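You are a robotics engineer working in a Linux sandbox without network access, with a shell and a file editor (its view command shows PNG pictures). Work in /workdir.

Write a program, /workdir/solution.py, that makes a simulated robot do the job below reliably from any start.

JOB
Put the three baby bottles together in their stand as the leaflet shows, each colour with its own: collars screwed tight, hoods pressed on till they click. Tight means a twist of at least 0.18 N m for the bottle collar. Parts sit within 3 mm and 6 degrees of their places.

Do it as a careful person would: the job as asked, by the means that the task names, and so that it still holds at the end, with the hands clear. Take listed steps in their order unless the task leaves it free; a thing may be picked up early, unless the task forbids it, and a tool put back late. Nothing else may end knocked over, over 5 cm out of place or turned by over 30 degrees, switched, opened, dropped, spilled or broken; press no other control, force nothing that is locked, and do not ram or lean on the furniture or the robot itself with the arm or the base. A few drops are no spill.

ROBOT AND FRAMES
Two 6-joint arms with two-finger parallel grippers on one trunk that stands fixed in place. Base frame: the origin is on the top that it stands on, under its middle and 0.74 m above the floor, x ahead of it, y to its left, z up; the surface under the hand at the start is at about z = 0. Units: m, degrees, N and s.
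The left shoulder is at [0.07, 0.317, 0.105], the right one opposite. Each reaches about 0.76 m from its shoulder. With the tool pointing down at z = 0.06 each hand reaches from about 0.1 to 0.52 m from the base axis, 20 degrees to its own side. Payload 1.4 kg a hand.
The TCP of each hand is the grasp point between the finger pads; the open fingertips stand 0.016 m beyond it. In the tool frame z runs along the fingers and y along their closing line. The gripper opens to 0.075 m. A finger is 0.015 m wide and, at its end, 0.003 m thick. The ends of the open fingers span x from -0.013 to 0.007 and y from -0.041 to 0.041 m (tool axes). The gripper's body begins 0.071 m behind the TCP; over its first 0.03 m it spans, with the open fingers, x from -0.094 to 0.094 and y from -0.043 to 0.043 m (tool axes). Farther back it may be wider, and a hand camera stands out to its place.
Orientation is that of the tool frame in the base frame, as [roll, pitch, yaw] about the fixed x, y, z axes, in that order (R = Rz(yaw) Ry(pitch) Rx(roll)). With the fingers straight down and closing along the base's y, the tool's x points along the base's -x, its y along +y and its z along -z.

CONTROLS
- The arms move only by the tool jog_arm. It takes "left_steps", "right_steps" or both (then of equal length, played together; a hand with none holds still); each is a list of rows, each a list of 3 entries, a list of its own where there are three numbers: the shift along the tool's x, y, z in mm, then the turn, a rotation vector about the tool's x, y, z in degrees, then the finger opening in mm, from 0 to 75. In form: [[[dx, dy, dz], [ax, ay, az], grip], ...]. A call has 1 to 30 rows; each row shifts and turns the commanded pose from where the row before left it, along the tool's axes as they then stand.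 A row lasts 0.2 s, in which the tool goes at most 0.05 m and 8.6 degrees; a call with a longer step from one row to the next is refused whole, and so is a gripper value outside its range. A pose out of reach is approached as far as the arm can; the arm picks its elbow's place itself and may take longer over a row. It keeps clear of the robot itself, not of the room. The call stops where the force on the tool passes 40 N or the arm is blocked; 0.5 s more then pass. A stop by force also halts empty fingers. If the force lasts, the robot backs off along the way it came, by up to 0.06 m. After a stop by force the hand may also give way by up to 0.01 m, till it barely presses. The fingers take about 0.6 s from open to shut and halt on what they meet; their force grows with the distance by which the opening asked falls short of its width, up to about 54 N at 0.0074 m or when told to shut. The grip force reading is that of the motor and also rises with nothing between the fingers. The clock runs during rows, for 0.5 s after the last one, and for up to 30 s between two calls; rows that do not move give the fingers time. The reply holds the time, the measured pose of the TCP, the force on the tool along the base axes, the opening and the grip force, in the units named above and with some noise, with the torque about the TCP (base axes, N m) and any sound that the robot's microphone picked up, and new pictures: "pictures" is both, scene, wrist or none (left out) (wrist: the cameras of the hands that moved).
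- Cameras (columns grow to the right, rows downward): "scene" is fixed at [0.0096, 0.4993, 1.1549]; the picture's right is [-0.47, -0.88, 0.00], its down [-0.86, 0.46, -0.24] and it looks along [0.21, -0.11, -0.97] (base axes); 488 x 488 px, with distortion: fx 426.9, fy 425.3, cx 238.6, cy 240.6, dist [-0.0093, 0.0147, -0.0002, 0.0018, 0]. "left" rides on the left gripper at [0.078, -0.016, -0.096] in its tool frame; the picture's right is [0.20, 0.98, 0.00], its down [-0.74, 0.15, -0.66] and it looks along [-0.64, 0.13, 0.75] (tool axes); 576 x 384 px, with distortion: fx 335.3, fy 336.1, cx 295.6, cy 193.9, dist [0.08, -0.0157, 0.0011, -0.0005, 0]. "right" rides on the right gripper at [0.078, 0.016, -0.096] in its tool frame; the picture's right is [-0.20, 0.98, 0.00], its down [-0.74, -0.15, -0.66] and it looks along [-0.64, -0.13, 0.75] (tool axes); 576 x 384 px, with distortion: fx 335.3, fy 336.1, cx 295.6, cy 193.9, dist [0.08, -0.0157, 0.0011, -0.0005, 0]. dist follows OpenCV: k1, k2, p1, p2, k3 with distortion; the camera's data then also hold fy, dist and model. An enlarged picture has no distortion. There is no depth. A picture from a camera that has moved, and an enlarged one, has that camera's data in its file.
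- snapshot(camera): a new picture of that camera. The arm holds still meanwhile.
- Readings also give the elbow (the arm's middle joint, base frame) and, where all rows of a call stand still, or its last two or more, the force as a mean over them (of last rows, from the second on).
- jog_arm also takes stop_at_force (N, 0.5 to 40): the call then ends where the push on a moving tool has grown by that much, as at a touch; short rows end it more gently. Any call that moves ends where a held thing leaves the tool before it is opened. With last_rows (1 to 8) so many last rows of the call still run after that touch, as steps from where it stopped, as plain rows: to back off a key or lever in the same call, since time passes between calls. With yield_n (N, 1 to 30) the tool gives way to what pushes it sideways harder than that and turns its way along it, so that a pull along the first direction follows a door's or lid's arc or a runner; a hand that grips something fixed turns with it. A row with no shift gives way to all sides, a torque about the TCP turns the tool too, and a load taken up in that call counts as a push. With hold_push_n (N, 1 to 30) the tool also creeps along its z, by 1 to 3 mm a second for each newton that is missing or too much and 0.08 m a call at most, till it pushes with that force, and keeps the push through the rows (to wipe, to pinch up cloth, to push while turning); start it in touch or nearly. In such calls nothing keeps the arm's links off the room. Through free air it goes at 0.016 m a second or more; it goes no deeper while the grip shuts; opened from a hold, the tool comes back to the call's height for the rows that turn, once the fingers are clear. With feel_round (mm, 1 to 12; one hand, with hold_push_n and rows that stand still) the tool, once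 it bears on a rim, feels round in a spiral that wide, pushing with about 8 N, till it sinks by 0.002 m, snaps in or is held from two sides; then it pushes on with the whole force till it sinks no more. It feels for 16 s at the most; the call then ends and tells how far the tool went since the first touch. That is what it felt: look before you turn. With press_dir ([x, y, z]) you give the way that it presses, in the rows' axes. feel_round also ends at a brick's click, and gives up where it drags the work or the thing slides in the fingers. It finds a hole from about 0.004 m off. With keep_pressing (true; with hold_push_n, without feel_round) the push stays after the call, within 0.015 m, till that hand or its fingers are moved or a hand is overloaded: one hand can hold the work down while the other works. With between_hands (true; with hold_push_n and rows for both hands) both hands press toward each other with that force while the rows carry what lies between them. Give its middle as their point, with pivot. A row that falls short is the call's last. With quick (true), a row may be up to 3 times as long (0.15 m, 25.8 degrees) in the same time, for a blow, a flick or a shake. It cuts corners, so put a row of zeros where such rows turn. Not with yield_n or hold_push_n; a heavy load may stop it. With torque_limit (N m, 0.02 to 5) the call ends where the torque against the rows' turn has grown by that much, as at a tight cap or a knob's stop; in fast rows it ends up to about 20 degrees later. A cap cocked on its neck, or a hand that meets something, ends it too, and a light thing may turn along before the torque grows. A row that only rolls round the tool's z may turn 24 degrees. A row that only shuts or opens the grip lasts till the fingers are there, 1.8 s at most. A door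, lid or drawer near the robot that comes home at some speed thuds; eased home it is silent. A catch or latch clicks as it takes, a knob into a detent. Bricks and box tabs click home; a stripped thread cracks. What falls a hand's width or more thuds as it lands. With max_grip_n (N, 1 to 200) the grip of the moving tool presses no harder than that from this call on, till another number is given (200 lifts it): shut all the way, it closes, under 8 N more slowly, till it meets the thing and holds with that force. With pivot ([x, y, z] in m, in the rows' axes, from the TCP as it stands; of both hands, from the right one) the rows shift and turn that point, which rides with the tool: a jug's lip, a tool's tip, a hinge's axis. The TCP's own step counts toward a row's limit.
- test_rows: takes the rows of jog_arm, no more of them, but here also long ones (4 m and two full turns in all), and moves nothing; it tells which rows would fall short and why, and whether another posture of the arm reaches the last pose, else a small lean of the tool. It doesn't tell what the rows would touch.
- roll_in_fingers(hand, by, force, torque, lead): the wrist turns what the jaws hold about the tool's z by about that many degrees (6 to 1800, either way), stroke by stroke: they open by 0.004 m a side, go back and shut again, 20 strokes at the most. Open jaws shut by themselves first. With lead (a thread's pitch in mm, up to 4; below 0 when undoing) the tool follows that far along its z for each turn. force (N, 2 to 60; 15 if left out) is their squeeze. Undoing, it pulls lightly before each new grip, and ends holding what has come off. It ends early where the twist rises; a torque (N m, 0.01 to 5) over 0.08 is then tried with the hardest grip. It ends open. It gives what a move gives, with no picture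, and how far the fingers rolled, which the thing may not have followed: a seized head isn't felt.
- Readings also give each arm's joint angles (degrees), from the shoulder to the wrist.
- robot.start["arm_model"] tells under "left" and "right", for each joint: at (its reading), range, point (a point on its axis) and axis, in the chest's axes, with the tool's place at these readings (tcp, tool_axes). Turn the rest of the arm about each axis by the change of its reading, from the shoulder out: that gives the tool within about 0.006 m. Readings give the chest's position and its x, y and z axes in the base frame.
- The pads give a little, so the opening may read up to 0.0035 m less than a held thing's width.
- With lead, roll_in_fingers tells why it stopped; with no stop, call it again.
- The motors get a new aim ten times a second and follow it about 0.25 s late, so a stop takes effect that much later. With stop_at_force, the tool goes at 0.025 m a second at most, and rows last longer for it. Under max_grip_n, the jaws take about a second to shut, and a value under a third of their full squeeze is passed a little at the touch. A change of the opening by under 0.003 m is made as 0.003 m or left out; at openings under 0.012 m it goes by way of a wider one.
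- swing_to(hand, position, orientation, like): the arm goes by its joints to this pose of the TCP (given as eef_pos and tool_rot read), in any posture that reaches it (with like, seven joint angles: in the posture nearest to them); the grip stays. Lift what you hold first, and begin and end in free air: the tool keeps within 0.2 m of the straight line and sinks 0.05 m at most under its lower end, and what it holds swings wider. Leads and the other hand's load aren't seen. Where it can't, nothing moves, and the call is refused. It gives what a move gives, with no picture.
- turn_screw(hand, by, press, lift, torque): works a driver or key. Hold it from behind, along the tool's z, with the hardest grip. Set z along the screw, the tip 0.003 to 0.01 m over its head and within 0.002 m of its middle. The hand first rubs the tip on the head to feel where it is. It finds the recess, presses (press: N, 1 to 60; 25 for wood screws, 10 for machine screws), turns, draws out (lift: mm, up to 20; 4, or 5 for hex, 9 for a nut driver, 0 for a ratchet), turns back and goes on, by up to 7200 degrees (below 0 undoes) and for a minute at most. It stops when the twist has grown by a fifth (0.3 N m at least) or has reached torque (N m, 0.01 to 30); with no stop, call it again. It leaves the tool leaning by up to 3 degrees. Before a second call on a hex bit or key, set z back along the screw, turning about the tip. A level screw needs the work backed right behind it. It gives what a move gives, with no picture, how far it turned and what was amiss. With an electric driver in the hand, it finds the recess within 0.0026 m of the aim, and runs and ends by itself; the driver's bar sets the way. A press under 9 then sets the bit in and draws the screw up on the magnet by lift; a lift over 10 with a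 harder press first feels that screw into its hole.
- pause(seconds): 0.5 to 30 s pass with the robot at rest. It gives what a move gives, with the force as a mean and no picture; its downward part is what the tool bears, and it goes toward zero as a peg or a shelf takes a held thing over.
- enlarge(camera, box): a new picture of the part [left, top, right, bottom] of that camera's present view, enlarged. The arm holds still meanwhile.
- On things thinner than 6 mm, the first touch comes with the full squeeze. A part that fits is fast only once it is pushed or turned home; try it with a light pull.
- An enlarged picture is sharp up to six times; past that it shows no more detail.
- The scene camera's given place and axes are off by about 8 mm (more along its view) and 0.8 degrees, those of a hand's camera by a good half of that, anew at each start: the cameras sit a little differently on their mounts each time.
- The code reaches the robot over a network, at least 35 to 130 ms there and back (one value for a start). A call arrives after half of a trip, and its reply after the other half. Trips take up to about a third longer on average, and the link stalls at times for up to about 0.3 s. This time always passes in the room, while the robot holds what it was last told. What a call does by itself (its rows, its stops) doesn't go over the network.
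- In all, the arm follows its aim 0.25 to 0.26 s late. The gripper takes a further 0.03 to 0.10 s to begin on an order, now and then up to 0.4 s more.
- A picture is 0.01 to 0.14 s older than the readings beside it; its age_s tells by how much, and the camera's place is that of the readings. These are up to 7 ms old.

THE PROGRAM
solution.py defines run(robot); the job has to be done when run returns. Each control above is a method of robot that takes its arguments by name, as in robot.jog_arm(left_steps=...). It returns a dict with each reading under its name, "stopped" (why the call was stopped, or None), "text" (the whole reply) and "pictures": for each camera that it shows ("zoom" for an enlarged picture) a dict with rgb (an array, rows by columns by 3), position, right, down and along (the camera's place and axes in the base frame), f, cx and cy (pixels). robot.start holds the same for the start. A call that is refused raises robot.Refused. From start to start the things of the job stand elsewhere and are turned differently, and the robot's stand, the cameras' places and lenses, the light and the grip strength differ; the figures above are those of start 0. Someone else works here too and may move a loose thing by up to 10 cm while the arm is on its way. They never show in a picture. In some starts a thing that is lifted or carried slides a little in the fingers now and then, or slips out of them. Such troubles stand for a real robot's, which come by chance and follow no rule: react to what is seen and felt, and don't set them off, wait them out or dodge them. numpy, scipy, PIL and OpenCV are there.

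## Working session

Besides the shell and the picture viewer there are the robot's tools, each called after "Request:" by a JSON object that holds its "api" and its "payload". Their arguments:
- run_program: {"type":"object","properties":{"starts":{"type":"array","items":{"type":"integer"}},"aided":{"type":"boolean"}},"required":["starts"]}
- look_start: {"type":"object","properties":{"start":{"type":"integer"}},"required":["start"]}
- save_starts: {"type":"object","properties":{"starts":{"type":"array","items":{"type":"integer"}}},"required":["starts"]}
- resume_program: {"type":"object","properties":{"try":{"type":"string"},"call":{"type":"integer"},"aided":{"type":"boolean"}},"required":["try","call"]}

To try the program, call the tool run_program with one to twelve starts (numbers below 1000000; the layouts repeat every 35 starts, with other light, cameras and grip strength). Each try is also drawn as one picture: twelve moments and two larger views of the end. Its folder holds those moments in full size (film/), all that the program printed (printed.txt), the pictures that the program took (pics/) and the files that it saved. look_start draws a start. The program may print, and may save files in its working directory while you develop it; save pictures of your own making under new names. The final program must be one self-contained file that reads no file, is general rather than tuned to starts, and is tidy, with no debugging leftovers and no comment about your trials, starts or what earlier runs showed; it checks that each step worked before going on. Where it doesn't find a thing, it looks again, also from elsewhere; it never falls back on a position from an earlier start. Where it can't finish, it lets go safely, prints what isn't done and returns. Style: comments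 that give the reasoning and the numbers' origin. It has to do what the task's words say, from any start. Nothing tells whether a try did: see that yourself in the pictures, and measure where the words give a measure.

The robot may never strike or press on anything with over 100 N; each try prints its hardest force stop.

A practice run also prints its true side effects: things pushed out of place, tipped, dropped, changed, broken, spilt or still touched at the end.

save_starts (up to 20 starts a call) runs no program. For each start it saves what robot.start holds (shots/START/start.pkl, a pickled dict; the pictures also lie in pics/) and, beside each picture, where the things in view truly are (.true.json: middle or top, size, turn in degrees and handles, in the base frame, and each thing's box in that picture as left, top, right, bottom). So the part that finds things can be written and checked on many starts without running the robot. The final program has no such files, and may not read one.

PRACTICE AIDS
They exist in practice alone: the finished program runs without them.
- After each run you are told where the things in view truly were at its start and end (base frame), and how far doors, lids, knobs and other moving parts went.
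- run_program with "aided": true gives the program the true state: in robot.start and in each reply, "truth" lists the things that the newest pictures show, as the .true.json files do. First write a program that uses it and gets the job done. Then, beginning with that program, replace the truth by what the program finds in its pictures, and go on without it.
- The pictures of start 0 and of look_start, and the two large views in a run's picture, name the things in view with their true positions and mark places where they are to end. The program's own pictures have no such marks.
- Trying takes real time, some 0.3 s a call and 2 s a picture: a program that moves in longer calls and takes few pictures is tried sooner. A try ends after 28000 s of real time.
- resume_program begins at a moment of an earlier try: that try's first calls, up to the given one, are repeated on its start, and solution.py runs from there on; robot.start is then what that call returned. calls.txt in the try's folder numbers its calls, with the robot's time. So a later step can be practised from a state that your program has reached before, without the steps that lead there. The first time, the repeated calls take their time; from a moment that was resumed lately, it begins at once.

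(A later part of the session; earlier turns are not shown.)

Request:
{"api": "run_program", "payload": {"starts": [4,18,19,20,21,22,23,24], "aided": true}}

```text
start 4: the program ran to its end; ended at 923 s after 530 calls; force stops 0; side effects: none; picture: runs/046_start4/film.png
truly, at the start (base frame, m): bottle stand middle [0.312, 0.228, 0.016], turned 19.0 degrees; baby bottle middle [0.622, 0.563, 0.026], turned 98.0 degrees; bottle vent middle [0.203, 0.614, 0.017], turned 90.0 degrees; bottle teat middle [0.111, 0.497, 0.019], turned -24.0 degrees; baby bottle middle [0.349, 0.788, 0.026], turned -173.0 degrees; bottle vent middle [0.305, 0.569, 0.02], turned 9.0 degrees; bottle teat middle [0.429, 0.683, 0.027], turned 124.0 degrees; baby bottle middle [0.254, 0.787, 0.026], turned -8.0 degrees; bottle vent middle [0.513, 0.469, 0.016], turned 38.0 degrees; bottle teat middle [0.413, 0.622, 0.027], turned -90.0 degrees; bottle collar middle [0.495, 0.075, 0.02], turned 41.0 degrees; teat hood middle [0.466, -0.18, 0.03], turned 60.0 degrees; bottle collar middle [0.209, 0.022, 0.02], turned -127.0 degrees; teat hood middle [0.347, -0.154, 0.032], turned 25.0 degrees; bottle collar middle [0.376, -0.048, 0.022], turned 113.0 degrees; teat hood middle [0.247, -0.162, 0.03], turned 89.0 degrees
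truly, at the end (base frame, m): bottle stand middle [0.312, 0.228, 0.016], turned 19.0 degrees; baby bottle middle [0.229, 0.2, 0.064], turned -142.0 degrees; bottle vent middle [0.394, 0.256, 0.091], turned 31.0 degrees; bottle teat middle [0.394, 0.256, 0.147], turned -19.0 degrees; baby bottle middle [0.312, 0.228, 0.064], turned 83.0 degrees; bottle vent middle [0.313, 0.227, 0.091], turned -125.0 degrees; bottle teat middle [0.229, 0.2, 0.147], turned 58.0 degrees; baby bottle middle [0.395, 0.256, 0.064], turned 135.0 degrees; bottle vent middle [0.229, 0.201, 0.091], turned 106.0 degrees; bottle teat middle [0.313, 0.227, 0.147], turned -149.0 degrees; bottle collar middle [0.495, 0.075, 0.02], turned 41.0 degrees; teat hood middle [0.466, -0.18, 0.03], turned 60.0 degrees; bottle collar middle [0.209, 0.022, 0.02], turned -127.0 degrees; teat hood middle [0.347, -0.154, 0.032], turned 25.0 degrees; bottle collar middle [0.376, -0.048, 0.022], turned 113.0 degrees; teat hood middle [0.247, -0.162, 0.03], turned 89.0 degrees
241 the pink bottle does not go in
471 the beige teat does not sit in its place
END [4.0, 4.0, 4.0] MB 231 troubles 5 calls 530 robot 923 wall 900 cpu 79

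start 18: the program ran to its end; ended at 1184 s after 617 calls; force stops 0; side effects: none; picture: runs/046_start18/film.png
truly, at the start (base frame, m): bottle stand middle [0.332, 0.06, 0.016], turned 25.0 degrees; baby bottle middle [0.382, 0.411, 0.063], turned -49.0 degrees; bottle vent middle [0.225, 0.262, 0.012], turned -117.0 degrees; bottle teat middle [0.205, 0.403, 0.024], turned 92.0 degrees; baby bottle middle [0.373, 0.592, 0.026], turned 1.0 degrees; bottle vent middle [0.432, 0.275, 0.016], turned -1.0 degrees; bottle teat middle [0.333, 0.325, 0.027], turned 1.0 degrees; baby bottle middle [0.287, 0.468, 0.063], turned -80.0 degrees; bottle vent middle [0.504, 0.436, 0.02], turned -170.0 degrees; bottle teat middle [0.491, 0.255, 0.023], turned 149.0 degrees; bottle collar middle [0.476, -0.246, 0.022], turned -62.0 degrees; teat hood middle [0.392, -0.384, 0.029], turned 12.0 degrees; bottle collar middle [0.229, -0.214, 0.022], turned 160.0 degrees; teat hood middle [0.478, -0.329, 0.032], turned 98.0 degrees; bottle collar middle [0.37, -0.166, 0.022], turned -94.0 degrees; teat hood middle [0.284, -0.338, 0.032], turned 46.0 degrees
truly, at the end (base frame, m): bottle stand middle [0.332, 0.06, 0.016], turned 25.0 degrees; baby bottle middle [0.254, 0.022, 0.064], turned -153.0 degrees; bottle vent middle [0.413, 0.097, 0.091], turned 60.0 degrees; bottle teat middle [0.253, 0.022, 0.147], turned -91.0 degrees; baby bottle middle [0.332, 0.06, 0.064], turned -8.0 degrees; bottle teat middle [0.333, 0.061, 0.147], turned -6.0 degrees; baby bottle middle [0.412, 0.097, 0.064], turned -170.0 degrees; bottle vent middle [0.332, 0.061, 0.091], turned 5.0 degrees; bottle teat middle [0.413, 0.097, 0.147], turned 139.0 degrees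; bottle collar middle [0.476, -0.246, 0.022], turned -62.0 degrees; teat hood middle [0.392, -0.385, 0.029], turned 12.0 degrees; bottle collar middle [0.331, -0.053, 0.026], turned 64.0 degrees; teat hood middle [0.478, -0.329, 0.032], turned 98.0 degrees; bottle collar middle [0.37, -0.166, 0.022], turned -94.0 degrees; teat hood middle [0.284, -0.338, 0.032], turned 46.0 degrees; drying board middle [0.373, 0.389, 0.022], turned -90.0 degrees
285 the left arm was stopped in row 8 (left hand): the held thing left the tool; the 
325 the grip on the beige teat failed at 9 mm
END [4.0, 4.0, 4.0] MB 237 troubles 10 calls 617 robot 1184 wall 1127 cpu 147

start 19: the program ran to its end; ended at 972 s after 611 calls; force stops 0; side effects: none; picture: runs/046_start19/film.png
truly, at the start (base frame, m): bottle stand middle [0.385, 0.194, 0.016], turned -165.0 degrees; baby bottle middle [0.623, 0.512, 0.026], turned -85.0 degrees; bottle vent middle [0.261, 0.625, 0.017], turned -30.0 degrees; bottle teat middle [0.198, 0.384, 0.023], turned 119.0 degrees; baby bottle middle [0.477, 0.599, 0.063], turned 157.0 degrees; bottle vent middle [0.336, 0.483, 0.02], turned 168.0 degrees; bottle teat middle [0.427, 0.404, 0.027], turned -70.0 degrees; baby bottle middle [0.12, 0.523, 0.026], turned -100.0 degrees; bottle vent middle [0.335, 0.438, 0.02], turned -89.0 degrees; bottle teat middle [0.509, 0.391, 0.027], turned 171.0 degrees; bottle collar middle [0.443, -0.111, 0.022], turned 137.0 degrees; teat hood middle [0.327, -0.211, 0.032], turned -62.0 degrees; bottle collar middle [0.228, -0.271, 0.02], turned -111.0 degrees; teat hood middle [0.516, -0.216, 0.032], turned -177.0 degrees; bottle collar middle [0.439, -0.27, 0.02], turned 39.0 degrees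; teat hood middle [0.228, -0.178, 0.032], turned -25.0 degrees
truly, at the end (base frame, m): bottle stand middle [0.385, 0.194, 0.016], turned -165.0 degrees; baby bottle middle [0.469, 0.217, 0.064], turned 113.0 degrees; bottle teat middle [0.474, 0.217, 0.148], turned -7.0 degrees; baby bottle middle [0.385, 0.194, 0.064], turned 98.0 degrees; bottle vent middle [0.47, 0.217, 0.091], turned 65.0 degrees; bottle teat middle [0.386, 0.194, 0.147], turned -95.0 degrees; baby bottle middle [0.3, 0.172, 0.064], turned 80.0 degrees; bottle vent middle [0.3, 0.172, 0.091], turned 153.0 degrees; bottle collar middle [0.394, 0.027, 0.014], turned 143.0 degrees; bottle collar middle [0.385, 0.194, 0.126], turned -97.0 degrees; teat hood middle [0.516, -0.216, 0.032], turned -177.0 degrees; bottle collar middle [0.271, 0.059, 0.014], turned -174.0 degrees; teat hood middle [0.229, -0.178, 0.032], turned -25.0 degrees; drying board middle [0.381, 0.491, 0.022], turned -89.0 degrees; drip dish middle [0.095, 0.865, 0.023], turned -90.0 degrees; wooden knob middle [0.008, 0.865, 0.028], turned -90.0 degrees
251 the blue vent does not sit in its place
434 the pink collar does not lie in the fingers as it did
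END [4.5, 4.0, 4.0] MB 230 troubles 9 calls 611 robot 972 wall 1088 cpu 91

start 20: the program ran to its end; ended at 1031 s after 575 calls; force stops 0; side effects: none; picture: runs/046_start20/film.png
truly, at the start (base frame, m): bottle stand middle [0.367, 0.23, 0.016], turned 109.0 degrees; baby bottle middle [0.254, 0.621, 0.063], turned -112.0 degrees; bottle vent middle [0.173, 0.495, 0.02], turned -118.0 degrees; bottle teat middle [0.069, 0.473, 0.019], turned 159.0 degrees; baby bottle middle [0.349, 0.637, 0.063], turned 124.0 degrees; bottle vent middle [0.399, 0.425, 0.016], turned 156.0 degrees; bottle teat middle [0.301, 0.406, 0.024], turned 3.0 degrees; baby bottle middle [0.024, 0.625, 0.026], turned -94.0 degrees; bottle vent middle [0.394, 0.54, 0.02], turned -115.0 degrees; bottle teat middle [0.233, 0.43, 0.027], turned 157.0 degrees; bottle collar middle [0.382, -0.095, 0.022], turned 122.0 degrees; teat hood middle [0.355, -0.184, 0.032], turned -76.0 degrees; bottle collar middle [0.082, -0.094, 0.018], turned -43.0 degrees; teat hood middle [0.284, 0.031, 0.032], turned 168.0 degrees; bottle collar middle [0.268, -0.057, 0.022], turned 135.0 degrees; teat hood middle [0.172, -0.075, 0.032], turned -125.0 degrees
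truly, at the end (base frame, m): bottle stand middle [0.367, 0.23, 0.016], turned 109.0 degrees; baby bottle middle [0.397, 0.148, 0.064], turned 176.0 degrees; bottle vent middle [0.338, 0.313, 0.091], turned -63.0 degrees; bottle teat middle [0.397, 0.148, 0.147], turned 179.0 degrees; baby bottle middle [0.367, 0.23, 0.064], turned 6.0 degrees; bottle vent middle [0.397, 0.148, 0.091], turned 95.0 degrees; bottle teat middle [0.338, 0.313, 0.147], turned 68.0 degrees; baby bottle middle [0.338, 0.313, 0.064], turned -119.0 degrees; bottle vent middle [0.367, 0.229, 0.091], turned -151.0 degrees; bottle teat middle [0.367, 0.229, 0.147], turned -180.0 degrees; bottle collar middle [0.397, 0.148, 0.126], turned 179.0 degrees; teat hood middle [0.355, -0.184, 0.032], turned -76.0 degrees; bottle collar middle [0.153, 0.12, 0.014], turned -106.0 degrees; teat hood middle [0.284, 0.031, 0.032], turned 168.0 degrees; bottle collar middle [0.205, 0.715, 0.014], turned -87.0 degrees; teat hood middle [0.172, -0.075, 0.032], turned -125.0 degrees
119 the left arm was stopped in row 5 (left hand): the held thing left the tool; the 
255 the left arm was stopped in row 5 (left hand): the held thing left the tool; the 
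END [4.0, 4.5, 4.0] MB 232 troubles 12 calls 575 robot 1031 wall 1052 cpu 109

start 21: the program ran to its end; ended at 866 s after 469 calls; force stops 0; side effects: none; picture: runs/046_start21/film.png
truly, at the start (base frame, m): bottle stand middle [0.328, 0.212, 0.016], turned 166.0 degrees; baby bottle middle [0.364, 0.651, 0.063], turned 75.0 degrees; bottle vent middle [0.131, 0.619, 0.012], turned 69.0 degrees; bottle teat middle [0.12, 0.458, 0.019], turned 168.0 degrees; baby bottle middle [0.448, 0.697, 0.063], turned -167.0 degrees; bottle vent middle [0.312, 0.476, 0.017], turned -180.0 degrees; bottle teat middle [0.388, 0.451, 0.019], turned -127.0 degrees; baby bottle middle [0.177, 0.669, 0.063], turned 76.0 degrees; bottle vent middle [0.345, 0.711, 0.016], turned -126.0 degrees; bottle teat middle [0.284, 0.58, 0.027], turned -142.0 degrees; bottle collar middle [0.473, 0.032, 0.02], turned 85.0 degrees; teat hood middle [0.28, -0.176, 0.03], turned -144.0 degrees; bottle collar middle [0.162, 0.031, 0.022], turned -167.0 degrees; teat hood middle [0.427, -0.122, 0.032], turned 127.0 degrees; bottle collar middle [0.316, 0.042, 0.022], turned 143.0 degrees; teat hood middle [0.148, -0.124, 0.029], turned 24.0 degrees
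truly, at the end (base frame, m): bottle stand middle [0.328, 0.212, 0.016], turned 166.0 degrees; baby bottle middle [0.414, 0.191, 0.064], turned 39.0 degrees; bottle vent middle [0.33, 0.212, 0.091], turned -148.0 degrees; bottle teat middle [0.415, 0.192, 0.147], turned 68.0 degrees; baby bottle middle [0.329, 0.212, 0.064], turned 159.0 degrees; bottle vent middle [0.414, 0.191, 0.091], turned 95.0 degrees; bottle teat middle [0.33, 0.211, 0.147], turned 176.0 degrees; baby bottle middle [0.243, 0.233, 0.064], turned 15.0 degrees; bottle vent middle [0.243, 0.233, 0.091], turned 70.0 degrees; bottle teat middle [0.244, 0.233, 0.147], turned -137.0 degrees; bottle collar middle [0.473, 0.032, 0.02], turned 85.0 degrees; teat hood middle [0.28, -0.176, 0.03], turned -144.0 degrees; bottle collar middle [0.162, 0.031, 0.022], turned -167.0 degrees; teat hood middle [0.427, -0.122, 0.032], turned 127.0 degrees; bottle collar middle [0.316, 0.042, 0.022], turned 143.0 degrees; teat hood middle [0.148, -0.124, 0.029], turned 24.0 degrees
281 the beige teat does not sit in its place
309 the beige teat does not sit in its place
END [4.0, 4.0, 4.0] MB 419 troubles 8 calls 469 robot 866 wall 880 cpu 134

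start 22: the program ran to its end; ended at 1411 s after 792 calls; force stops 0; side effects: none; picture: runs/046_start22/film.png
truly, at the start (base frame, m): bottle stand middle [0.321, 0.164, 0.016], turned -140.0 degrees; baby bottle middle [0.325, 0.55, 0.063], turned -90.0 degrees; bottle vent middle [0.061, 0.587, 0.012], turned -23.0 degrees; baby bottle middle [0.451, 0.392, 0.063], turned 135.0 degrees; bottle vent middle [0.37, 0.459, 0.02], turned -143.0 degrees; bottle teat middle [0.437, 0.574, 0.027], turned 78.0 degrees; baby bottle middle [0.092, 0.455, 0.055], turned -28.0 degrees; bottle vent middle [0.299, 0.372, 0.016], turned 132.0 degrees; bottle teat middle [0.339, 0.622, 0.023], turned -141.0 degrees; bottle collar middle [0.393, -0.261, 0.022], turned 83.0 degrees; teat hood middle [0.492, -0.143, 0.03], turned 65.0 degrees; bottle collar middle [0.154, -0.111, 0.02], turned 135.0 degrees; teat hood middle [0.396, -0.165, 0.032], turned -150.0 degrees; bottle collar middle [0.307, -0.016, 0.019], turned 97.0 degrees; drying board middle [0.322, -0.15, 0.004], turned -87.0 degrees; drying board middle [0.325, 0.485, 0.022], turned -90.0 degrees
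truly, at the end (base frame, m): bottle stand middle [0.322, 0.163, 0.016], turned -140.0 degrees; baby bottle middle [0.39, 0.219, 0.064], turned -155.0 degrees; baby bottle middle [0.322, 0.163, 0.064], turned 29.0 degrees; baby bottle middle [0.255, 0.106, 0.064], turned 176.0 degrees; bottle collar middle [0.322, 0.163, 0.12], turned 133.0 degrees; teat hood middle [0.322, 0.163, 0.15], turned -132.0 degrees; bottle collar middle [0.255, 0.106, 0.12], turned -39.0 degrees; teat hood middle [0.255, 0.106, 0.15], turned 33.0 degrees; drying board middle [0.325, 0.485, 0.022], turned -90.0 degrees; drip dish middle [0.045, 0.865, 0.023], turned -90.0 degrees; drying board middle [0.322, -0.15, 0.004], turned -87.0 degrees
193 the blue vent does not sit in its place
698 the yellow collar is no longer where it was
END [6.0, 6.0, 6.0] MB 232 troubles 3 calls 792 robot 1411 wall 1795 cpu 83

start 23: the program ran to its end; ended at 685 s after 356 calls; force stops 0; side effects: none; picture: runs/046_start23/film.png
truly, at the start (base frame, m): bottle stand middle [0.375, 0.157, 0.016], turned 94.0 degrees; baby bottle middle [0.366, 0.688, 0.026], turned -177.0 degrees; bottle vent middle [0.211, 0.423, 0.016], turned -133.0 degrees; bottle teat middle [0.228, 0.375, 0.027], turned -179.0 degrees; baby bottle middle [0.363, 0.518, 0.063], turned -77.0 degrees; bottle vent middle [0.49, 0.622, 0.017], turned -52.0 degrees; bottle teat middle [0.433, 0.368, 0.027], turned 59.0 degrees; baby bottle middle [0.139, 0.5, 0.026], turned 98.0 degrees; bottle vent middle [0.493, 0.478, 0.02], turned -139.0 degrees; bottle teat middle [0.518, 0.353, 0.023], turned 169.0 degrees; bottle collar middle [0.49, -0.027, 0.02], turned -180.0 degrees; teat hood middle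 [0.508, -0.266, 0.028], turned -95.0 degrees; bottle collar middle [0.231, -0.128, 0.022], turned -172.0 degrees; teat hood middle [0.426, -0.164, 0.032], turned -15.0 degrees; bottle collar middle [0.349, -0.067, 0.022], turned 12.0 degrees; teat hood middle [0.204, -0.224, 0.032], turned 150.0 degrees
truly, at the end (base frame, m): bottle stand middle [0.377, 0.161, 0.016], turned 95.0 degrees; baby bottle middle [0.432, -0.316, 0.029], turned -30.0 degrees; bottle vent middle [0.212, 0.423, 0.016], turned -133.0 degrees; bottle teat middle [0.228, 0.375, 0.027], turned -179.0 degrees; baby bottle middle [0.377, 0.161, 0.064], turned -161.0 degrees; bottle vent middle [0.49, 0.621, 0.017], turned -52.0 degrees; bottle teat middle [0.433, 0.368, 0.027], turned 59.0 degrees; baby bottle middle [0.37, 0.249, 0.064], turned 143.0 degrees; bottle vent middle [0.493, 0.478, 0.02], turned -139.0 degrees; bottle teat middle [0.518, 0.353, 0.023], turned 169.0 degrees; bottle collar middle [0.49, -0.027, 0.02], turned -180.0 degrees; teat hood middle [0.508, -0.266, 0.028], turned -95.0 degrees; bottle collar middle [0.231, -0.128, 0.022], turned -172.0 degrees; teat hood middle [0.426, -0.164, 0.032], turned -15.0 degrees; bottle collar middle [0.349, -0.067, 0.022], turned 12.0 degrees; teat hood middle [0.204, -0.224, 0.032], turned 150.0 degrees
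274 the pink bottle does not go in
354 no green ring found
END [2.0, 1.0, 2.0] MB 256 troubles 5 calls 356 robot 685 wall 663 cpu 71

start 24: the program ran to its end; ended at 828 s after 456 calls; force stops 0; side effects: none; picture: runs/046_start24/film.png
truly, at the start (base frame, m): bottle stand middle [0.296, 0.119, 0.016], turned 29.0 degrees; baby bottle middle [0.504, 0.516, 0.063], turned 127.0 degrees; bottle vent middle [0.196, 0.483, 0.016], turned -98.0 degrees; bottle teat middle [0.213, 0.362, 0.027], turned 5.0 degrees; baby bottle middle [0.329, 0.44, 0.063], turned -8.0 degrees; bottle vent middle [0.391, 0.613, 0.017], turned 9.0 degrees; bottle teat middle [0.365, 0.359, 0.027], turned -167.0 degrees; baby bottle middle [0.279, 0.523, 0.063], turned -172.0 degrees; bottle vent middle [0.488, 0.668, 0.012], turned -165.0 degrees; bottle teat middle [0.402, 0.45, 0.027], turned 19.0 degrees; bottle collar middle [0.509, -0.039, 0.022], turned 23.0 degrees; teat hood middle [0.373, -0.232, 0.032], turned 12.0 degrees; bottle collar middle [0.167, -0.197, 0.014], turned 133.0 degrees; teat hood middle [0.514, -0.265, 0.03], turned 175.0 degrees; bottle collar middle [0.426, -0.086, 0.022], turned 177.0 degrees; teat hood middle [0.309, -0.116, 0.032], turned 161.0 degrees
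truly, at the end (base frame, m): bottle stand middle [0.296, 0.119, 0.016], turned 29.0 degrees; baby bottle middle [0.219, 0.077, 0.064], turned 50.0 degrees; bottle vent middle [0.218, 0.078, 0.091], turned -17.0 degrees; bottle teat middle [0.219, 0.078, 0.147], turned -126.0 degrees; baby bottle middle [0.296, 0.119, 0.064], turned -85.0 degrees; bottle collar middle [0.509, -0.039, 0.022], turned 23.0 degrees; teat hood middle [0.373, -0.232, 0.032], turned 12.0 degrees; teat hood middle [0.514, -0.265, 0.03], turned 175.0 degrees; bottle collar middle [0.426, -0.086, 0.022], turned 177.0 degrees; teat hood middle [0.309, -0.116, 0.032], turned 161.0 degrees; drying board middle [0.361, 0.471, 0.022], turned -84.0 degrees; drip dish middle [0.095, 0.865, 0.023], turned -90.0 degrees; wooden knob middle [0.008, 0.865, 0.028], turned -90.0 degrees
308 the beige teat does not sit in its place
359 the green collar does not lie in the fingers as it did
END [3.0, 4.0, 4.0] MB 234 troubles 7 calls 456 robot 828 wall 811 cpu 87
```

```bash
cd /workdir; cp old/solution_run038.py solution.py; for s in 4 18 19 20 21 22 23 24; do echo "== $s"; grep -E "trouble|SHOVE|DENY|review|moved|nudge|tap|not done|Error" runs/046_start$s/trace.txt | cut -c1-150; done
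```

```text
== 4
[205 404s] SHOVE pink bottle [-0.01  0.04  0.  ] 0.6623123747171755
[241 448s] trouble: the pink bottle does not go in
[251 466s] review green bottle  [0.31 0.26 0.01]
[258 479s] review green ring done [0.31 0.26 0.01]
[258 479s] review yellow ring  [0.39 0.29 0.01]
[266 495s] the stand has been moved
[301 565s] review yellow ring done [0.4  0.25 0.01]
[471 841s] DENY teat 
[471 841s] trouble: the beige teat does not sit in its place
[530 923s] not done: the green bottle, from fitting the collar on
[530 923s] not done: the pink bottle, from fitting the collar on
[530 923s] not done: the yellow bottle, from fitting the collar on
== 18
[285 528s] trouble: the left arm was stopped in row 8 (left hand): the held thing left the tool; the commanded pose is now the measured one
[325 583s] trouble: the grip on the beige teat failed at 9 mm
[361 642s] trouble: the left arm was stopped in row 5 (left hand): the held thing left the tool; the commanded pose is now the measured one
[391 686s] DENY teat 
[391 686s] trouble: the beige teat does not sit in its place
[398 699s] nudge beige teat [0.5  0.31 0.02] axis [-0.75  0.55 -0.36] left from [0.54 0.32 0.03] to [0.48 0.31 0.03] z [ 0.06  0.02 -1.  ] 0.4s
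[441 782s] trouble: the left arm was stopped in row 8 (left hand): the held thing left the tool; the commanded pose is now the measured one
[481 849s] SHOVE green collar [-0.04 -0.03  0.  ] -10.777014990698484
[497 874s] trouble: the green collar does not sit in its place
[498 876s] review beige teat  [0.38 0.05 0.01]
[506 893s] the stand has been moved
[615 1177s] trouble: no yellow ring found
[617 1184s] not done: the green bottle, from fitting the collar on
[617 1184s] not done: the pink bottle, from fitting the collar on
[617 1184s] not done: the yellow bottle, from fitting the collar on
== 19
[228 404s] review yellow bottle  [0.3  0.17 0.01]
[230 407s] review yellow ring done [0.3  0.17 0.01]
[251 437s] DENY vent 
[251 437s] trouble: the blue vent does not sit in its place
[421 676s] SHOVE pink collar [ 0.02 -0.01  0.  ] 6.252945966076517
[434 688s] trouble: the pink collar does not lie in the fingers as it did
[439 694s] trouble: the pink collar does not lie in the fingers as it did
[452 711s] review beige teat  [0.48 0.22 0.01]
[454 715s] review blue vent done [0.47 0.22 0.01]
[520 789s] trouble: the yellow collar does not go in
[526 795s] trouble: the beige teat is no longer where it was
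[539 813s] review beige teat  [0.3  0.15 0.01]
[548 834s] the stand has been moved
[609 966s] trouble: no green ring found
[611 972s] not done: the green bottle, from tightening the collar on
[611 972s] not done: the pink bottle, from fitting the collar on
[611 972s] not done: the yellow bottle, from fitting the collar on
== 20
[119 258s] trouble: the left arm was stopped in row 5 (left hand): the held thing left the tool; the commanded pose is now the measured one
[255 463s] trouble: the left arm was stopped in row 5 (left hand): the held thing left the tool; the commanded pose is now the measured one
[330 573s] trouble: the left arm was stopped in row 2 (left hand): the held thing left the tool; the commanded pose is now the measured one
[333 578s] trouble: the left arm was stopped in row 7 (left hand): the held thing left the tool; the commanded pose is now the measured one
[335 585s] trouble: the left arm was stopped in row 19 (left hand): the held thing left the tool; the commanded pose is now the measured one
[337 588s] trouble: the left arm was stopped in row 6 (left hand): the held thing left the tool; the commanded pose is now the measured one
[459 803s] SHOVE yellow collar [ 0.02 -0.02  0.  ] -6.8809853987579395
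[483 829s] trouble: the yellow collar does not go in
[492 838s] trouble: the beige teat is no longer where it was
[504 855s] review beige teat  [0.38 0.21 0.01]
[512 870s] the stand has been moved
[573 1024s] trouble: no green ring found
[575 1031s] not done: the green bottle, from fitting the collar on
[575 1031s] not done: the pink bottle, from tightening the collar on
[575 1031s] not done: the yellow bottle, from fitting the collar on
== 21
[281 486s] DENY teat 
[281 486s] trouble: the beige teat does not sit in its place
[293 502s] SHOVE beige teat [-0.02  0.01  0.  ] -2.4911125392166147
[309 526s] trouble: the beige teat does not sit in its place
[330 560s] trouble: the blue vent is no longer where it was
[334 570s] trouble: the blue vent is no longer where it was
[343 587s] review blue vent  [0.22 0.24 0.01]
[349 607s] review yellow bottle done [0.24 0.24 0.01]
[355 628s] nudge beige teat [0.37 0.2  0.09] axis [-0.92  0.15  0.36] right from [0.37 0.15 0.09] to [0.37 0.21 0.09] z [ 0.13  0.84 -0.53] 0.9s
[406 758s] nudge beige teat [0.3  0.28 0.01] axis [ 0.75 -0.5  -0.43] left from [0.27 0.27 0.03] to [0.31 0.3  0.03] z [ 0.22 -0.27 -0.94] 0.6s
[432 816s] trouble: the left arm was stopped in row 6 (left hand): the held thing left the tool; the commanded pose is now the measured one
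[469 866s] not done: the green bottle, from fitting the collar on
[469 866s] not done: the pink bottle, from fitting the collar on
[469 866s] not done: the yellow bottle, from fitting the collar on
== 22
[193 365s] DENY vent forgotten
[193 365s] trouble: the blue vent does not sit in its place
[683 1238s] SHOVE yellow hood [-0.   -0.01  0.  ] 4.220042244624575
[698 1253s] trouble: the yellow collar is no longer where it was
[702 1259s] trouble: the yellow collar is no longer where it was
[712 1278s] review green hood  [0.31 0.15 0.01]
[714 1282s] review green collar done [0.32 0.16 0.01]
[714 1282s] review yellow collar  [0.26 0.1  0.01]
[716 1286s] review yellow collar done [0.25 0.1  0.01]
[769 1365s] review pink hood  [0.38 0.23 0.01]
[778 1382s] review pink hood done [0.38 0.22 0.01]
== 23
[236 457s] SHOVE pink bottle [-0.04  0.02  0.  ] 6.255515590939132
[274 504s] trouble: the pink bottle does not go in
[285 522s] review green bottle  [0.33 0.18 0.01]
[294 538s] the stand has been moved
[354 677s] trouble: no green ring found
[356 685s] not done: the green bottle, from fitting the vent on
[356 685s] not done: the pink bottle, from fitting the bottle on
[356 685s] not done: the yellow bottle, from fitting the vent on
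== 24
[308 531s] DENY teat 
[308 531s] trouble: the beige teat does not sit in its place
[351 599s] SHOVE green collar [0.02 0.02 0.  ] -5.760052294362531
[359 608s] trouble: the green collar does not lie in the fingers as it did
[364 614s] trouble: the green collar does not lie in the fingers as it did
[375 630s] review beige teat  [0.31 0.13 0.01]
[383 649s] review blue vent done [0.31 0.13 0.01]
[383 649s] review beige teat  [0.23 0.1  0.01]
[392 678s] the stand has been moved
[453 819s] trouble: no green ring found
[456 828s] not done: the green bottle, from fitting the teat on
[456 828s] not done: the pink bottle, from fitting the collar on
[456 828s] not done: the yellow bottle, from fitting the collar on
```

```bash
cd /workdir; ls; cmp solution.py old/solution_run038.py && echo same; wc -l src/*.py; ls runs | tail -15
```

```text
dev
old
pics
runs
shots
solution.py
src
start0
v
same
    84 src/00_head.py
    67 src/10_kin.py
    87 src/15_parts.py
    59 src/17_hand.py
    27 src/18_faults.py
   415 src/20_sight.py
   277 src/30_world.py
   118 src/40_plan.py
   179 src/45_arm.py
   106 src/47_hold.py
   161 src/50_job.py
   679 src/60_job.py
  2259 total
st_m.pkl
st_n.pkl
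st_o0.pkl
st_o1.pkl
st_o2.pkl
st_o3.pkl
st_p0.pkl
st_p1.pkl
st_p2.pkl
st_p3.pkl
st_q.pkl
st_r.pkl
st_s.pkl
st_t.pkl
st_u.pkl
```

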